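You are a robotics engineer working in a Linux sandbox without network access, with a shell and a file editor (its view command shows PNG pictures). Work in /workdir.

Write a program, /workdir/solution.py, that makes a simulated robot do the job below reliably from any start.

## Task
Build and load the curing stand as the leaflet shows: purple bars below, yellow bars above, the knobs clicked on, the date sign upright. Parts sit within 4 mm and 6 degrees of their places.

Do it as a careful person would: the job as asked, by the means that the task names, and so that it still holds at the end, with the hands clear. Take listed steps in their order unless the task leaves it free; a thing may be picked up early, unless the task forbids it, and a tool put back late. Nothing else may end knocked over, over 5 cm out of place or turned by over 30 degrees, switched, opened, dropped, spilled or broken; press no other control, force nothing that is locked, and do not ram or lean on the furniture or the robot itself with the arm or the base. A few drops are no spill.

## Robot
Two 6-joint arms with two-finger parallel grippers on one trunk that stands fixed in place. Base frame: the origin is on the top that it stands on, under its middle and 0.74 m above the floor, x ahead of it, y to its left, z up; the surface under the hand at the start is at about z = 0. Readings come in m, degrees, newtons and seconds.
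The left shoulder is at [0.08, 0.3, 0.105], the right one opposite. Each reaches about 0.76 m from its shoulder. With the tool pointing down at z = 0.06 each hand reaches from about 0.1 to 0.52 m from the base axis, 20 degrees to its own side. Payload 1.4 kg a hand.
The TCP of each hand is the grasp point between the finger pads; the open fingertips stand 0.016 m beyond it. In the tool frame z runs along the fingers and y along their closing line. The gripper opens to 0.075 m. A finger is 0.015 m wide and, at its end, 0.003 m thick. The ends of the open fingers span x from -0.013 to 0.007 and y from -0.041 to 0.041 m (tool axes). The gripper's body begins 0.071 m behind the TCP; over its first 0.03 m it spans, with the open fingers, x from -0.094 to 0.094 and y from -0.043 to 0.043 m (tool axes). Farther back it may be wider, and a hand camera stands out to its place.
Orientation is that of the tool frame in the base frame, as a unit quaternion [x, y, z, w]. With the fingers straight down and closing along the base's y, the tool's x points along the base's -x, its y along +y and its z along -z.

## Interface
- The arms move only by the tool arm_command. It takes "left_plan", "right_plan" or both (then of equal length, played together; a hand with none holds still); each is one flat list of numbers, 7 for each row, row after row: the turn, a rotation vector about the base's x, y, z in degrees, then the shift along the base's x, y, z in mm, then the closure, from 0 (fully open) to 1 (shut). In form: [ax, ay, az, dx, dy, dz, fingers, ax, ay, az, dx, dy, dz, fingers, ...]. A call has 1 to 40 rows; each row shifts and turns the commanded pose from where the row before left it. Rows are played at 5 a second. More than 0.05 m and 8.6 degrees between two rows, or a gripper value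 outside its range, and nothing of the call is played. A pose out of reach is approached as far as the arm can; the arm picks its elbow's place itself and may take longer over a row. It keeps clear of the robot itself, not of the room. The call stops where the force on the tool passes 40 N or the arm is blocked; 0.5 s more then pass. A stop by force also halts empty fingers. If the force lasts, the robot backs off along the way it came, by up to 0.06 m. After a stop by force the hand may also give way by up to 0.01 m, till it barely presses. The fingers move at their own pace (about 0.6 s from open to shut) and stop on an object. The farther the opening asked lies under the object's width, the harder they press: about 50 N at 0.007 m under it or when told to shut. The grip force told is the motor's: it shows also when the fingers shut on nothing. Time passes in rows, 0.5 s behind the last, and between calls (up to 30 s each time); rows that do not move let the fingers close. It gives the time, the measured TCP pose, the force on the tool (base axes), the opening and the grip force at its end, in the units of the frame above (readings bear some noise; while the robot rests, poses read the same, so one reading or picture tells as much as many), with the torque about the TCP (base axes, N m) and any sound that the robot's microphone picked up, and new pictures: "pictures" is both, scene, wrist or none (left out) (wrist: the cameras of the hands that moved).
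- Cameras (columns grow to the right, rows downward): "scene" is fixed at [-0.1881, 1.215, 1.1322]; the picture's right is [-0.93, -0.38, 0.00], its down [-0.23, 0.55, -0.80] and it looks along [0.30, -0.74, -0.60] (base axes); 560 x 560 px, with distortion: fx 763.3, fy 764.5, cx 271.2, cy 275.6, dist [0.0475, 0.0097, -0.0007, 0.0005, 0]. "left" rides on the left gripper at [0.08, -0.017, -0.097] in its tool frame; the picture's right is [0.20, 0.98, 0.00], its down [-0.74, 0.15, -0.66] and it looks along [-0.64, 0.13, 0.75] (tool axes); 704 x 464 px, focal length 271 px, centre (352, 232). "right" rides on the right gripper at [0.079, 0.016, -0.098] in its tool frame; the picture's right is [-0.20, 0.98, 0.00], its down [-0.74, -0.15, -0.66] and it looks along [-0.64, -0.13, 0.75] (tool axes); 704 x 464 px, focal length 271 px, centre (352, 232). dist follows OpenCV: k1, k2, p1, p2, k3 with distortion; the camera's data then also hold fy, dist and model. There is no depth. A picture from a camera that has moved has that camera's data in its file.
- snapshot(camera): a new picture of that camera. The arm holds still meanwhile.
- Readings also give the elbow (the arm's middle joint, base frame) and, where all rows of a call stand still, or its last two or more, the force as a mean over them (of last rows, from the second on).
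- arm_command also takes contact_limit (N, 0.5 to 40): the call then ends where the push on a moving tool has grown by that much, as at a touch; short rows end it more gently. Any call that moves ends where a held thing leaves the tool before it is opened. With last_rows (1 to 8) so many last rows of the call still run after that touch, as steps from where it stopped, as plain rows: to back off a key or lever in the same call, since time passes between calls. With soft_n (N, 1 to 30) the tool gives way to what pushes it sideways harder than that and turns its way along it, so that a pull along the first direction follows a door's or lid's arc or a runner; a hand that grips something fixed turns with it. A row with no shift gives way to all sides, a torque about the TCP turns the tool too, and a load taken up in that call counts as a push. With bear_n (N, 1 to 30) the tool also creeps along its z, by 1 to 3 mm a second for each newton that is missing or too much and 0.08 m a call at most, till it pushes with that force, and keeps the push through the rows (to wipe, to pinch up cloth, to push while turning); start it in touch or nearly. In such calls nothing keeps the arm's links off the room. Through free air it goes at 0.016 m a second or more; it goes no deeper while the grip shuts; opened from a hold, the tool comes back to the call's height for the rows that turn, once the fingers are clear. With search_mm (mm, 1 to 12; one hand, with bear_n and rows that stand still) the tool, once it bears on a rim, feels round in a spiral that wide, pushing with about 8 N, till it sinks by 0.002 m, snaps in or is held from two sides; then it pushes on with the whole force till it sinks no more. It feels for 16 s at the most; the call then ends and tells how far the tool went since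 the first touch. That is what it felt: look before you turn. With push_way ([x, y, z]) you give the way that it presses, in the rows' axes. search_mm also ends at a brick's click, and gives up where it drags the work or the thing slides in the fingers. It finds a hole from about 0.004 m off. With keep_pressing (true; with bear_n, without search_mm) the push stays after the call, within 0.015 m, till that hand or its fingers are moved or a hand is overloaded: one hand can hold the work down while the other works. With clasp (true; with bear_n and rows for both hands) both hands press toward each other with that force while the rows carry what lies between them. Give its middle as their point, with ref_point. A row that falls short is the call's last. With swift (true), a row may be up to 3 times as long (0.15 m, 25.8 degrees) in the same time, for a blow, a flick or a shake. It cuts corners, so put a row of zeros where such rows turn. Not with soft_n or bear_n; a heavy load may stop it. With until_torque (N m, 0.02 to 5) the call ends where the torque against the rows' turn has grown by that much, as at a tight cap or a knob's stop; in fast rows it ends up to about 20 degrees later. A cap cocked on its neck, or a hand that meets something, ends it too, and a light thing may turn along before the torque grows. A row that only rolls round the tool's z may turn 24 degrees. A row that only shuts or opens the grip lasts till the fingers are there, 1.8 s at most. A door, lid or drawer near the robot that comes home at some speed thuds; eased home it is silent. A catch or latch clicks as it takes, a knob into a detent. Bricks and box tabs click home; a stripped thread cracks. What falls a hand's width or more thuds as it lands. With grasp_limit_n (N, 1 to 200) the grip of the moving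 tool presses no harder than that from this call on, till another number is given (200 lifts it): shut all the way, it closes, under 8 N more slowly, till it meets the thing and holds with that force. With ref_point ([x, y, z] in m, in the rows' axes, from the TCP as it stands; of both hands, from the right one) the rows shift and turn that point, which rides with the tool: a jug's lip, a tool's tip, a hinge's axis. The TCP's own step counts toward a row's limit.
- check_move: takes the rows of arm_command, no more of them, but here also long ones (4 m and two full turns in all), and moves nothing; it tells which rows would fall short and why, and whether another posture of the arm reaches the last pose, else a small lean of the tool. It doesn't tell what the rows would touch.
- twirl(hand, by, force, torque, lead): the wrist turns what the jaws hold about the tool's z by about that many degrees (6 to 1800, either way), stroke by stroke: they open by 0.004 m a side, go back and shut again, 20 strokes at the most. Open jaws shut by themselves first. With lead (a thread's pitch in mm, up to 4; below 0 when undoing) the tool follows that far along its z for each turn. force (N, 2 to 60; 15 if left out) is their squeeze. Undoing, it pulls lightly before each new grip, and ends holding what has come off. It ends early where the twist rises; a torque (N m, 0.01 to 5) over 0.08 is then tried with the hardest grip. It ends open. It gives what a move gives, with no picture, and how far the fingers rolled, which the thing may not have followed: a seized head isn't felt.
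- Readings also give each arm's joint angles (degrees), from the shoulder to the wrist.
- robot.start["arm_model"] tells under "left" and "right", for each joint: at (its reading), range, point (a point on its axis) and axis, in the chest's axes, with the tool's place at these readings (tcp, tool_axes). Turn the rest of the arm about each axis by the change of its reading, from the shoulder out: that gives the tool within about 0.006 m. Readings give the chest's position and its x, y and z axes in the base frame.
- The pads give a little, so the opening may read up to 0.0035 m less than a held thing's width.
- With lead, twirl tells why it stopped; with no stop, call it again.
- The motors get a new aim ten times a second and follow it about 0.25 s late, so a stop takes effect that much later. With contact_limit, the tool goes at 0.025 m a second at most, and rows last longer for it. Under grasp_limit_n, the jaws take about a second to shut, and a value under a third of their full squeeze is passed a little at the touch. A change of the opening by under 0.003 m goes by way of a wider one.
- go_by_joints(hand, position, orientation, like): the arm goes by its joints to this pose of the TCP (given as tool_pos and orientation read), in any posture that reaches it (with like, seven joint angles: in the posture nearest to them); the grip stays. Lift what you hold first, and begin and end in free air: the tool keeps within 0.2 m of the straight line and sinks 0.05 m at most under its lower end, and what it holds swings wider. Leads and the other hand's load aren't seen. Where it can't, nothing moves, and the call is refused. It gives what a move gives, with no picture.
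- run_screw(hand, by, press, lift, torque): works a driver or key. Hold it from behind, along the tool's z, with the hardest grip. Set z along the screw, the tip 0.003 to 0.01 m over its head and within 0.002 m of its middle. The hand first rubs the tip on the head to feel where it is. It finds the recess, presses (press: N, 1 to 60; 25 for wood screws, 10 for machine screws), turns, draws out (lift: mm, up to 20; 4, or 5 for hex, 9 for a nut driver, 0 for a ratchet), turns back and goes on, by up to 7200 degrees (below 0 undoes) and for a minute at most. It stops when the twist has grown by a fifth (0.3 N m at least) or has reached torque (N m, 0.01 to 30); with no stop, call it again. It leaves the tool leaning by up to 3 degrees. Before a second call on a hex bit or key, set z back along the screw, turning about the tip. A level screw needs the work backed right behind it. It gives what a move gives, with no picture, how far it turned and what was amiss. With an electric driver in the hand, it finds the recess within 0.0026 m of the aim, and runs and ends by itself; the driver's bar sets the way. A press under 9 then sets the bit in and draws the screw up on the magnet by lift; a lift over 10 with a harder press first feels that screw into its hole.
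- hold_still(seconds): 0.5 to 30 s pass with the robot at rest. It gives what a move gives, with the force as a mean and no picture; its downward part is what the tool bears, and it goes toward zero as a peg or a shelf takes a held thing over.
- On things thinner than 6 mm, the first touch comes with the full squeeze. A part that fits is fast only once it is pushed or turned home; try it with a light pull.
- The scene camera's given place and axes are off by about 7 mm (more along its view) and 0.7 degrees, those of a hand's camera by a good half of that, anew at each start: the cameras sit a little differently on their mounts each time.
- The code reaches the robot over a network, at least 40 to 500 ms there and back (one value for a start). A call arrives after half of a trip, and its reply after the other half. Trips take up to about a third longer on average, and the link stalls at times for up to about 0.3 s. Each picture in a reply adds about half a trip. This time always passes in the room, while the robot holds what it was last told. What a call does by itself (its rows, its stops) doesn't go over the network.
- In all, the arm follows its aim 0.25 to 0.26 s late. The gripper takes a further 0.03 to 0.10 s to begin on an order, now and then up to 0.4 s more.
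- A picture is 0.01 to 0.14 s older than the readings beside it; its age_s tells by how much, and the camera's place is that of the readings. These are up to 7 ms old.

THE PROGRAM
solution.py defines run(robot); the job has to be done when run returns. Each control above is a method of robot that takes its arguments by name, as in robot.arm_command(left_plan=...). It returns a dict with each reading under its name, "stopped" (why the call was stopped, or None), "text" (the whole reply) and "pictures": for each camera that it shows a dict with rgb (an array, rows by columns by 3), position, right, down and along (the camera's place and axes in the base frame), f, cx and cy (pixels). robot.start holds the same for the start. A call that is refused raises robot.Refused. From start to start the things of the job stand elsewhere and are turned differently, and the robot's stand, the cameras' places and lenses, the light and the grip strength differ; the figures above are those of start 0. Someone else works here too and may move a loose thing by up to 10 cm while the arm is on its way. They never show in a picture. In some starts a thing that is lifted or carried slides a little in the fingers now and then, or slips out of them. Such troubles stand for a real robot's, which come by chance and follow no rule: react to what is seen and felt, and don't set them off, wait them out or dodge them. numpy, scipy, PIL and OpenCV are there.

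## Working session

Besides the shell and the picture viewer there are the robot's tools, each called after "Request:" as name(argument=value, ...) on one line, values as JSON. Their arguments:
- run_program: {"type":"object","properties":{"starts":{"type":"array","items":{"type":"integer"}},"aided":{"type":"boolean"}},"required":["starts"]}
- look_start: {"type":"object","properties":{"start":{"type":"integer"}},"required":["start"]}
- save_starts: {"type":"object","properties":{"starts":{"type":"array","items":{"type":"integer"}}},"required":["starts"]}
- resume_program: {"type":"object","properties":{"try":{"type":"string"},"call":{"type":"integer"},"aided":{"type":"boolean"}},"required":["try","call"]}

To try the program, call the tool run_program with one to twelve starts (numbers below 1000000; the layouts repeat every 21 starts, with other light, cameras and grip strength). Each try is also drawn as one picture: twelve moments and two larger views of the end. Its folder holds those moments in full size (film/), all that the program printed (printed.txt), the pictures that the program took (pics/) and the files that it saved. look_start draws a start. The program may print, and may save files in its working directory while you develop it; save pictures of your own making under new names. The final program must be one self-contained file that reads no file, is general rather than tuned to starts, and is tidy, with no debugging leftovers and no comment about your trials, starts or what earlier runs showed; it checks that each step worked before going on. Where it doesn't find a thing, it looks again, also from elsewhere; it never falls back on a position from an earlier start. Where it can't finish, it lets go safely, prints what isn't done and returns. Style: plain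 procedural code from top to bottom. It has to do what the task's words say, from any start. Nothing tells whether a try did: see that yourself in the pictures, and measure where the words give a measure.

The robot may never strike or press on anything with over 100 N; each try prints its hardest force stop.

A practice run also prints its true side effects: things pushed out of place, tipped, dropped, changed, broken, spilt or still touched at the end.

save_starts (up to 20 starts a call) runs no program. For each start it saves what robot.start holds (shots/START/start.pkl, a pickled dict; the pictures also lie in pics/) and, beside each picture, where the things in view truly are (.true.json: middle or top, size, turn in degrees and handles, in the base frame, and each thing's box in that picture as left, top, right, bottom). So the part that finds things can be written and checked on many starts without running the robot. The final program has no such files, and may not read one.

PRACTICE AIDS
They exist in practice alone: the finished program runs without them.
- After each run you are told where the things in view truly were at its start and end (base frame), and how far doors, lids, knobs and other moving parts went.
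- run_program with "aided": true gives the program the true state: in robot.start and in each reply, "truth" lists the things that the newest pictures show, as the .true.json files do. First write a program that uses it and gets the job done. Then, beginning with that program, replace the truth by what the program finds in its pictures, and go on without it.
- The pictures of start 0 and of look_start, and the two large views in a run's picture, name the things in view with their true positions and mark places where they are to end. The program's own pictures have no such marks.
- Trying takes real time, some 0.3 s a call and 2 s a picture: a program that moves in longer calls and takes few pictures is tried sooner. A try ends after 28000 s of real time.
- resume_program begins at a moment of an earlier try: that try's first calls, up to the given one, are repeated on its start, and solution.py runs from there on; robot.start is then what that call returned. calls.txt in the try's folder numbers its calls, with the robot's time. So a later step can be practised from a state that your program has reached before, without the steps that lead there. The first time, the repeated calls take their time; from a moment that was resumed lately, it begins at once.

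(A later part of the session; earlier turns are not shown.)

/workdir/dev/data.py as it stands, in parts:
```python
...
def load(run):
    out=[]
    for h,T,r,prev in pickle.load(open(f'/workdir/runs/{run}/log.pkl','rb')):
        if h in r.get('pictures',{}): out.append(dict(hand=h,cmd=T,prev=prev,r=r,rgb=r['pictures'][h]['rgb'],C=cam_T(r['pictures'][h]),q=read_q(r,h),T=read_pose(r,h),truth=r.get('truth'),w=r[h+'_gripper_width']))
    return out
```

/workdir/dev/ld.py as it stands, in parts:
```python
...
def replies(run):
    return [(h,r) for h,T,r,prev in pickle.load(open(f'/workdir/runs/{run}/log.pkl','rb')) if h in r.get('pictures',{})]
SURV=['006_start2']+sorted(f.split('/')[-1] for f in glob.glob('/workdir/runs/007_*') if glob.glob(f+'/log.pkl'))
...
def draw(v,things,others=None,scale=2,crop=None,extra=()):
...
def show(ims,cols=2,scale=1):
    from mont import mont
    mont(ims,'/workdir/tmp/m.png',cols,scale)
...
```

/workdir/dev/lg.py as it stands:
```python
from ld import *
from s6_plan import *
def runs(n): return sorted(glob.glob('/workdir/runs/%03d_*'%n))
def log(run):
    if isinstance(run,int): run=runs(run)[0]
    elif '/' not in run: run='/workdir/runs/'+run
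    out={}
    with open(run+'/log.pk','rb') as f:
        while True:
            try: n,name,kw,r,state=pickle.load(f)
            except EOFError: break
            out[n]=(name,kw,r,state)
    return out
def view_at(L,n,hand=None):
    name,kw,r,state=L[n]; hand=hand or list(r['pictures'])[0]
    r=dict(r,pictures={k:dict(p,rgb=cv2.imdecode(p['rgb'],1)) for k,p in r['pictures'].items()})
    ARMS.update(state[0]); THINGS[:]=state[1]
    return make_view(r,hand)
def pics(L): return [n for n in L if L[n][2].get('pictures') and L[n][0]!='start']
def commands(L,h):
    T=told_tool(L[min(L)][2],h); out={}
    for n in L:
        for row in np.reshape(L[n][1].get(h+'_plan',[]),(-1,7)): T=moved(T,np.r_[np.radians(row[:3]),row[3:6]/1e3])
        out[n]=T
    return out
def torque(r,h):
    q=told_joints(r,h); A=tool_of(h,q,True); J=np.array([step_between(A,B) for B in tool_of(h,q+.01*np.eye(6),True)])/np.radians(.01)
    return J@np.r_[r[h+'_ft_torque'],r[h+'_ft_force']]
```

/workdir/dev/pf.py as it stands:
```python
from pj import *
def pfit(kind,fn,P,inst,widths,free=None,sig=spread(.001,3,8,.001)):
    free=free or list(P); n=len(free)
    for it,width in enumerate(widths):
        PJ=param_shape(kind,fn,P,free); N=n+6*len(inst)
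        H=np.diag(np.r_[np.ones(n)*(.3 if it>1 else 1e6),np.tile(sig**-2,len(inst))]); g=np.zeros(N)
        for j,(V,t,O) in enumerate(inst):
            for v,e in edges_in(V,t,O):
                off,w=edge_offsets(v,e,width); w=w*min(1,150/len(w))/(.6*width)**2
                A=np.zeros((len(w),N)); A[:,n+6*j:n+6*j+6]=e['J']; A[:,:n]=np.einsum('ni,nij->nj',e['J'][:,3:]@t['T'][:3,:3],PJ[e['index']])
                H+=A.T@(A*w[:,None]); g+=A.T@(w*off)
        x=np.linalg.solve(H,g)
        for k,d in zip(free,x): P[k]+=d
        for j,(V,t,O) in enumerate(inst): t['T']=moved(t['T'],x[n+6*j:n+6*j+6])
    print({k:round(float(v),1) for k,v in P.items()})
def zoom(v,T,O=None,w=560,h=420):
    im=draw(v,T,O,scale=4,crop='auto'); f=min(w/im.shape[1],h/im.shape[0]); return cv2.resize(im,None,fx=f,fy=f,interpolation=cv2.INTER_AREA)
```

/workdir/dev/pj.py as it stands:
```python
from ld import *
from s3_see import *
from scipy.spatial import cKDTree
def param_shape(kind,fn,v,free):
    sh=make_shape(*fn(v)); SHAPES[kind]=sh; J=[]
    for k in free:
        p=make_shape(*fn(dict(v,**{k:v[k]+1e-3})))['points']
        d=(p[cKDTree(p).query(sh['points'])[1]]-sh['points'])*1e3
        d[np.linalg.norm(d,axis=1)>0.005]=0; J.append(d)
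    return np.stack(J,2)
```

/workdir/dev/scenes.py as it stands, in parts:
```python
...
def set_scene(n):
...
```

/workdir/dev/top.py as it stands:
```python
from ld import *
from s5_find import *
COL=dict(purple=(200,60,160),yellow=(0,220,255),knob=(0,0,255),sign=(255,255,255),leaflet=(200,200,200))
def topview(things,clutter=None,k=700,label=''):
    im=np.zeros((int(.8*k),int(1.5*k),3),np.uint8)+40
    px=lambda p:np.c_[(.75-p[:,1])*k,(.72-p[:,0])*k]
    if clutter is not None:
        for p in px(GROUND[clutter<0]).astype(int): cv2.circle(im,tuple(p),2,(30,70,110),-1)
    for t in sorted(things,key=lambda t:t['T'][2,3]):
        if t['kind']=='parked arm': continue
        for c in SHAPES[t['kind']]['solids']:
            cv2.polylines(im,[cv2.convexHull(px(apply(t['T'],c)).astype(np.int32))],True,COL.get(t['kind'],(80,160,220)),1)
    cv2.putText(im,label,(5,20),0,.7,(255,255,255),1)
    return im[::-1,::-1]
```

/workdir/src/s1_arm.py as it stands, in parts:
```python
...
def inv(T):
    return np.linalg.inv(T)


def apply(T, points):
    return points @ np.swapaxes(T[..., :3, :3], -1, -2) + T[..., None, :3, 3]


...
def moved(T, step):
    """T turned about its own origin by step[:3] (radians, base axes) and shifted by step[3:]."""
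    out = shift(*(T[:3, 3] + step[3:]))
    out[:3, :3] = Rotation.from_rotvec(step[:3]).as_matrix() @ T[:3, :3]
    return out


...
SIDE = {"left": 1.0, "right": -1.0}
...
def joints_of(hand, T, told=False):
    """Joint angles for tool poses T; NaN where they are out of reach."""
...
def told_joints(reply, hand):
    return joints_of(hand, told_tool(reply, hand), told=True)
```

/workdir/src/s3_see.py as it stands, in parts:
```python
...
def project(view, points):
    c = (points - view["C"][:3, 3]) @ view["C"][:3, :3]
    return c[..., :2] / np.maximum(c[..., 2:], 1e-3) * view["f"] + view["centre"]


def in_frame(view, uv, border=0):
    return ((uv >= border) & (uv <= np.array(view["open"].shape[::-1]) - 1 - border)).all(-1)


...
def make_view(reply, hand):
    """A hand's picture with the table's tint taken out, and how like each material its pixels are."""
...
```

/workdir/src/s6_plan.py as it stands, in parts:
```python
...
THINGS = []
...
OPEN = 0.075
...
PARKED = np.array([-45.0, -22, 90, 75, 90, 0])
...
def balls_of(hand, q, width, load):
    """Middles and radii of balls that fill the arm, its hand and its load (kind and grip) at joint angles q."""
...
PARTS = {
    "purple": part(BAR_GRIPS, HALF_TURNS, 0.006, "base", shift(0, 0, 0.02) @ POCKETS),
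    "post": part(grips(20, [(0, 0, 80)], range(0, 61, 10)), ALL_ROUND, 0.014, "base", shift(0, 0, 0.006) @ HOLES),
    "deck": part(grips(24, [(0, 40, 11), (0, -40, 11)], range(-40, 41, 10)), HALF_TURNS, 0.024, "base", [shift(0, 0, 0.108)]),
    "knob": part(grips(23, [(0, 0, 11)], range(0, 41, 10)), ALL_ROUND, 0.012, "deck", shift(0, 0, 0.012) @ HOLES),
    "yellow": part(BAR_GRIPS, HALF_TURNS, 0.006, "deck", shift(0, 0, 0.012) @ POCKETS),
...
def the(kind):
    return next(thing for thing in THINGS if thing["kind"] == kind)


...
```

View /workdir/tmp/m.png

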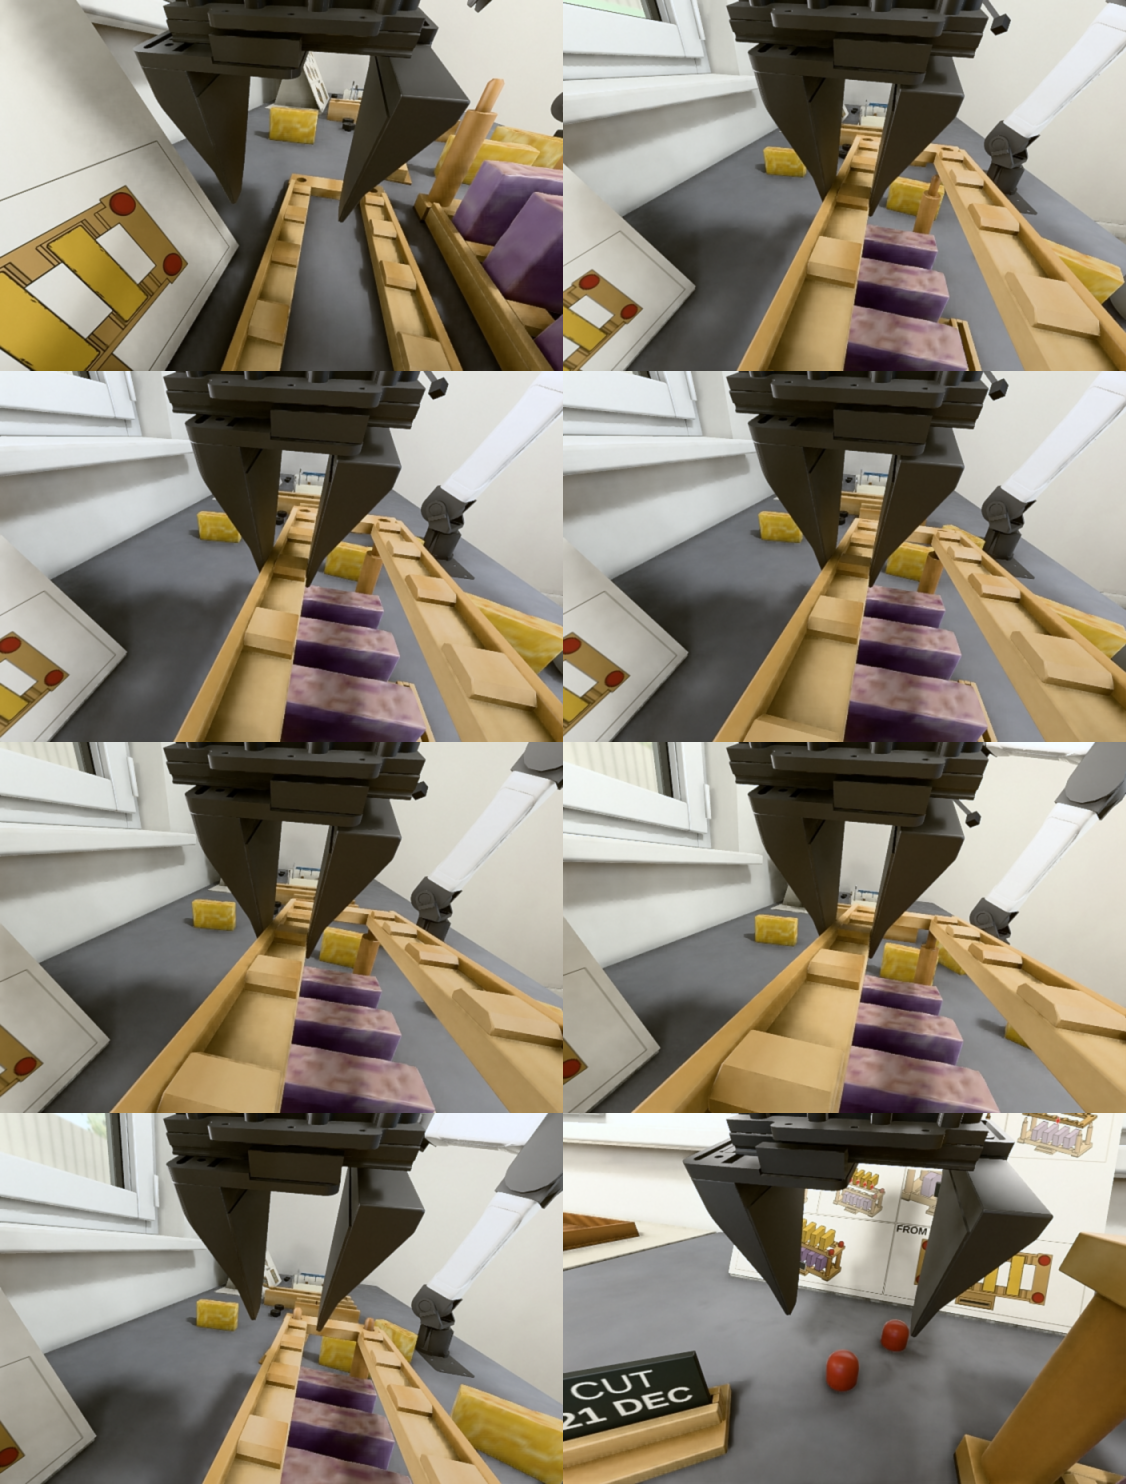

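```bash
cd /workdir/dev; cat > u3.py <<'E'
from lg import *
from pf import *
L=log(11); ims=[]
v0=view_at(L,325); v=view_at(L,328); k=dict(THINGS[-1]); G=inv(v0['tool'])@k['T']
print(G[:3,3]*1e3, inv(PARTS['knob']['grips'][2])[:3,3]*1e3)
for n in (325,328):
    v=view_at(L,n); uv=project(v,v['tool'][:3,3][None])[0]
    for g in (G,inv(PARTS['knob']['grips'][2])):
        ims.append(draw(v,[dict(kind='knob',T=v['tool']@g)],scale=4,crop=np.r_[uv-[70,90],uv+[70,50]]))
show(ims,2)
E
python u3.py
```

```text
[ 3.86 -0.53 15.27] [ 3.76  0.   19.34]
```

View /workdir/tmp/m.png

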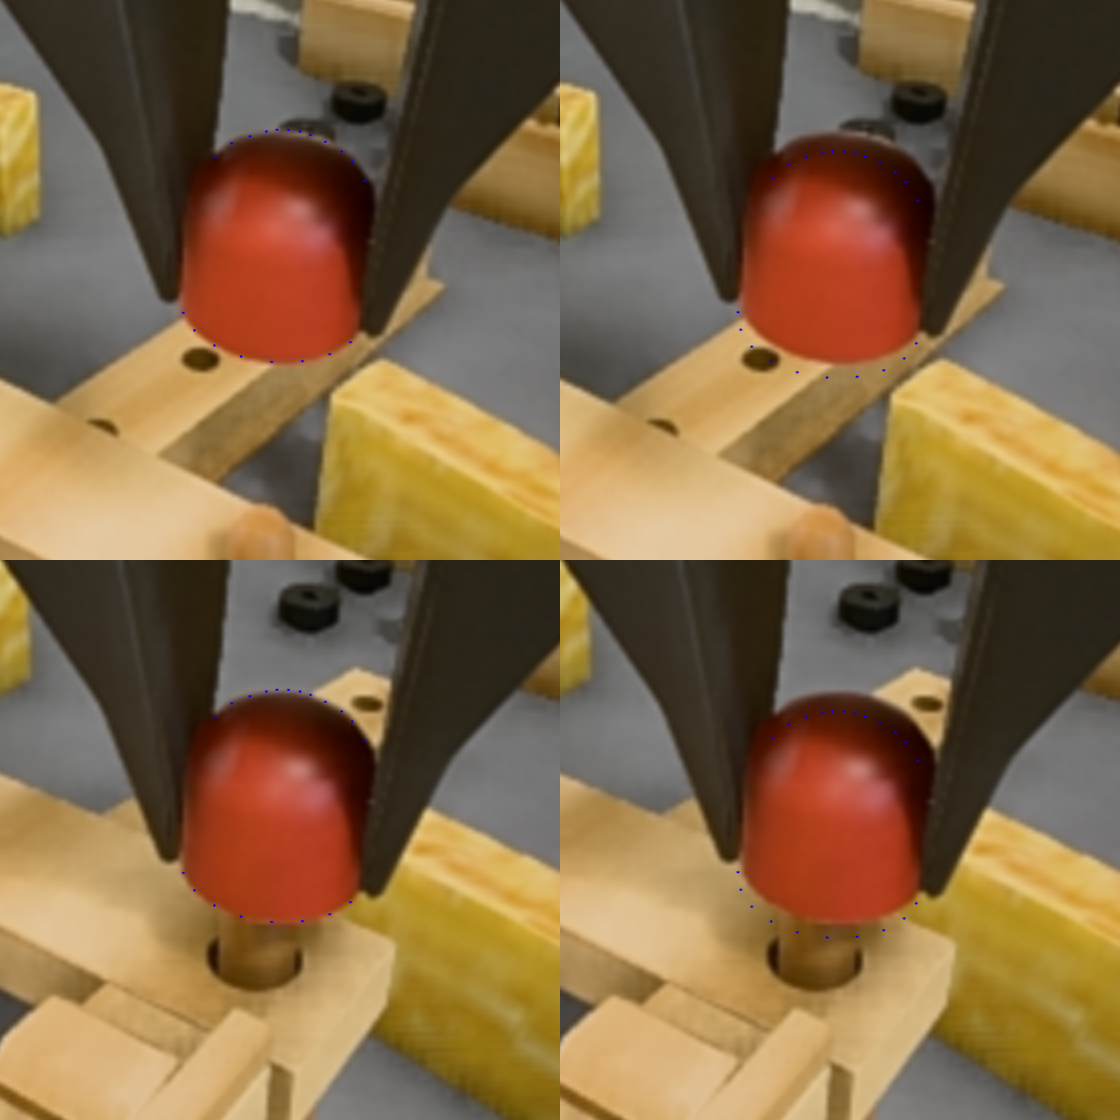

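```bash
cd /workdir/dev; cat > u4.py <<'E'
from lg import *
import pickle
L=log(10)
a=pickle.load(open('../runs/010_start37/cp231.pk','rb'))[0]
T=a['right']['command']
for n in range(232,259):
    for row in np.reshape(L[n][1].get('right_plan',[]),(-1,7)): T=moved(T,np.r_[np.radians(row[:3]),row[3:6]/1e3])
    r=L[n][2]; q=told_joints(r,'right'); aim=joints_of('right',T,True)
    print(n,len(L[n][1]['right_plan'])//7,aim,q-aim,np.array(r['right_ft_force']),[l for l in r['text'].split('\n') if not l.startswith(('left','right','chest','t:'))])
E
python u4.py; cat > u5.py <<'E'
from scenes import *
ims=[]
for run in SURV:
    R=replies(run); set_scene(run); s=the('sign')
    for h,r in R:
        v=make_view(r,h); e=(inv(s['T'])@v['C'][:,3])[:3]; uv=project(v,apply(s['T'],np.array([[0,0,.03]])))
        if e[1]>0.02 and in_frame(v,uv,30)[0] and v['open'][int(uv[0,1]),int(uv[0,0])]:
            print(run,h,e); ims.append(draw(v,[],scale=4,crop=np.r_[uv[0]-30,uv[0]+30]))
show(ims[:15],5)
E
python u5.py
```

```text
232 33 [ 17.49 -17.27 121.93  32.76 101.49   8.31] [-0.05 -0.65  0.39 -0.02 -0.62 -0.34] [0.6 0.1 0.4] []
233 1 [ 17.49 -17.27 121.93  32.76 101.49   8.31] [-0.05 -0.65  0.41 -0.04 -0.62 -0.34] [-0.2  0.   0.4] []
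234 8 [ 16.8  -17.28 131.77  22.82 101.14   7.89] [ 0.03 -0.63  0.12  0.16 -0.01 -0.03] [ 0.1  0.2 -0.3] []
235 17 [ 16.81 -17.14 132.37  22.08 101.14   7.9 ] [-0.22 -0.19  0.46 -0.19 -0.29 -0.49] [0.6 0.  0.3] []
236 17 [ 16.96 -17.01 132.05  22.21 101.34   8.24] [-0.39 -0.12  0.47 -0.22 -0.48 -0.49] [1.2 1.  0.7] []
237 17 [ 17.13 -17.02 131.95  22.28 101.54   8.34] [-0.02 -0.19  0.45 -0.4   0.12 -0.29] [-0.8 -0.3  0. ] []
238 3 [ 17.13 -17.02 131.95  22.28 101.54   8.34] [-0.05 -0.14  0.37 -0.37  0.14 -0.21] [ 0.7  0.7 -0.3] []
239 22 [ 17.1  -17.81 127.41  27.59 101.52   8.32] [-0.11 -0.11  0.49  0.08 -0.11 -0.09] [0.4 0.3 0.2] []
240 5 [ 16.74 -18.23 122.8   32.72 101.1    7.85] [ 0.09  0.24  0.88 -0.27  0.33  0.28] [ 0.1 -0.2 -1.9] []
241 40 [60.03 30.29 42.4  51.88 86.82 -9.29] [-0.02 -1.14  1.79 -0.63  0.19  0.01] [-1.1 -2.6 -3.1] []
242 14 [60.03 49.31 36.   50.74 86.1  -9.29] [ 0.07 -2.9   4.2  -2.2   0.22 -0.15] [ 0.7 -0.1  0.4] []
243 1 [60.03 49.31 36.   50.74 86.1  -9.29] [ 0.05 -2.74  3.9  -1.97  0.16 -0.15] [-0.4 -0.3  0.3] []
244 5 [60.17 50.85 37.59 49.03 86.3  -9.31] [ 0.13 -2.38  3.76 -2.04  0.15 -0.16] [ 0.4  0.1 -0.3] []
245 17 [60.5  50.59 38.57 48.2  86.7  -8.86] [ 0.14 -1.67  3.84 -2.31  0.17 -0.04] [1.2 3.5 0.1] []
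246 17 [60.18 51.64 37.52 49.25 86.3  -9.14] [ 0.13 -1.48  2.71 -1.97  0.09 -0.11] [-0.3 -0.9 -0.9] []
247 17 [60.09 51.86 36.65 49.75 86.24 -9.18] [ 0.24 -1.46  4.11 -3.09  0.18 -0.17] [1.8 1.8 0.2] []
248 17 [59.99 51.91 35.6  50.69 86.16 -9.15] [ 0.16 -1.39  3.63 -1.92  0.18 -0.16] [ 0.  -0.9 -0.2] []
249 1 [59.99 51.91 35.6  50.69 86.16 -9.15] [ 0.16 -1.45  3.72 -1.99  0.15 -0.23] [-0.5 -0.3 -1. ] []
250 17 [59.98 50.5  38.12 48.6  86.09 -9.17] [ 0.04 -1.16  3.15 -1.68  0.05 -0.27] [1.7 3.3 1.1] []
251 17 [60.07 50.33 38.4  48.27 86.17 -9.09] [ 0.16 -1.26  2.87 -1.33  0.28 -0.04] [-1.3 -3.1 -1.2] []
252 17 [60.01 50.34 38.68 47.93 86.04 -9.23] [ 0.2  -1.28  3.17 -1.62  0.18 -0.18] [1.8 2.6 0.5] []
253 17 [59.97 50.37 38.56 48.03 86.07 -9.18] [ 0.16 -1.72  4.66 -2.61  0.31 -0.04] [1.9 2.3 0.9] []
254 20 [60.06 50.93 45.61 45.68 86.21 -9.22] [ 0.13 -2.7   1.84 -4.07 -0.09 -0.  ] [0.8 1.9 5.4] []
255 3 [60.19 48.22 47.45 41.61 86.13 -9.22] [ 0.06 -0.96  1.75 -1.32  0.28 -0.  ] [1.2 3.5 0.3] []
256 2 [60.19 48.22 47.45 41.61 86.13 -9.22] [ 0.15 -1.12  2.35 -1.66  0.26 -0.01] [1.  1.3 0. ] []
257 7 [60.1  53.61 27.33 56.31 86.23 -9.38] [ 0.04 -3.92  7.22 -4.25 -0.01 -0.02] [ 0.1 -0.1 -0.4] []
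258 1 [60.1  53.61 27.33 56.31 86.23 -9.38] [ 0.16 -3.92  7.27 -4.31  0.08  0.07] [-1.2 -0.4 -1.5] []
006_start2 left [0.06 0.04 0.19]
007_start22 left [-0.05  0.09  0.37]
007_start24 right [0.59 0.15 0.35]
```

View /workdir/tmp/m.png

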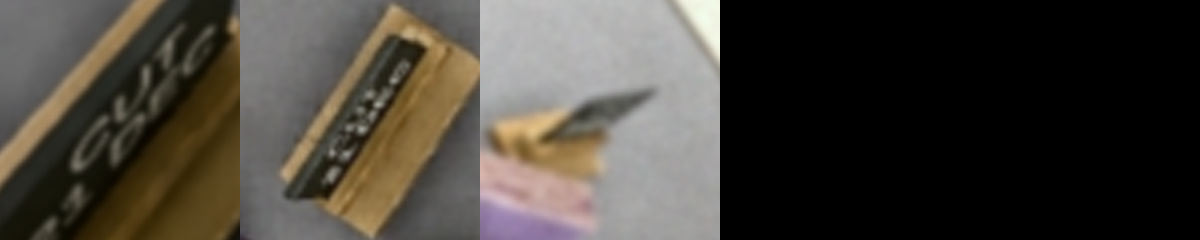

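```bash
cd /workdir/dev; cat > u5.py <<'E'
from scenes import *
ims=[]
for run in ('006_start2','007_start22'):
    R=replies(run); set_scene(run); s=the('sign'); out=[]
    for h,r in R:
        v=make_view(r,h); e=(inv(s['T'])@v['C'][:,3])[:3]; uv=project(v,apply(s['T'],np.array([[0,0,.03]])))
        if in_frame(v,uv,30)[0] and v['open'][int(uv[0,1]),int(uv[0,0])]:
            out.append((e[1]/np.linalg.norm(e),draw(v,[],scale=4,crop=np.r_[uv[0]-30,uv[0]+30])))
    out.sort(key=lambda a:a[0]); print([round(a[0],2) for a in out]); ims+=[out[0][1],out[-1][1]]
show(ims,4)
set_scene(7)
for h in SIDE:
    print(h,[round(float((lambda p,r:(p[:,2]-r).min())(*balls_of(h,np.array(q,float),OPEN,None))),3) for q in [[-19, -26, 81, 80, 120, -73],[-27, -7, 105, 74, 132, -101],[-98, -20, 86, 73, 84, 97],[-88, -13, 110, 77, 56, 104],[-18, -10, 97, 77, 55, 104],[12, -2, 100, 78, 57, 94],[45, -15, 97, 76, 90, 0],[55, -12, 100, 76, 118, -95],PARKED]])
E
python u5.py
```

```text
[np.float64(-0.52), np.float64(-0.46), np.float64(-0.42), np.float64(-0.42), np.float64(-0.42), np.float64(-0.42), np.float64(-0.42), np.float64(-0.42), np.float64(-0.42), np.float64(-0.37), np.float64(-0.37), np.float64(-0.36), np.float64(-0.35), np.float64(-0.31), np.float64(-0.3), np.float64(-0.18), np.float64(-0.12), np.float64(0.22)]
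[np.float64(-0.5), np.float64(-0.41), np.float64(-0.08), np.float64(-0.07), np.float64(0.06), np.float64(0.24)]
left [0.202, 0.213, 0.209, 0.192, 0.216, 0.193, 0.199, 0.215, 0.206]
right [0.202, 0.213, 0.209, 0.192, 0.216, 0.193, 0.199, 0.215, 0.206]
```

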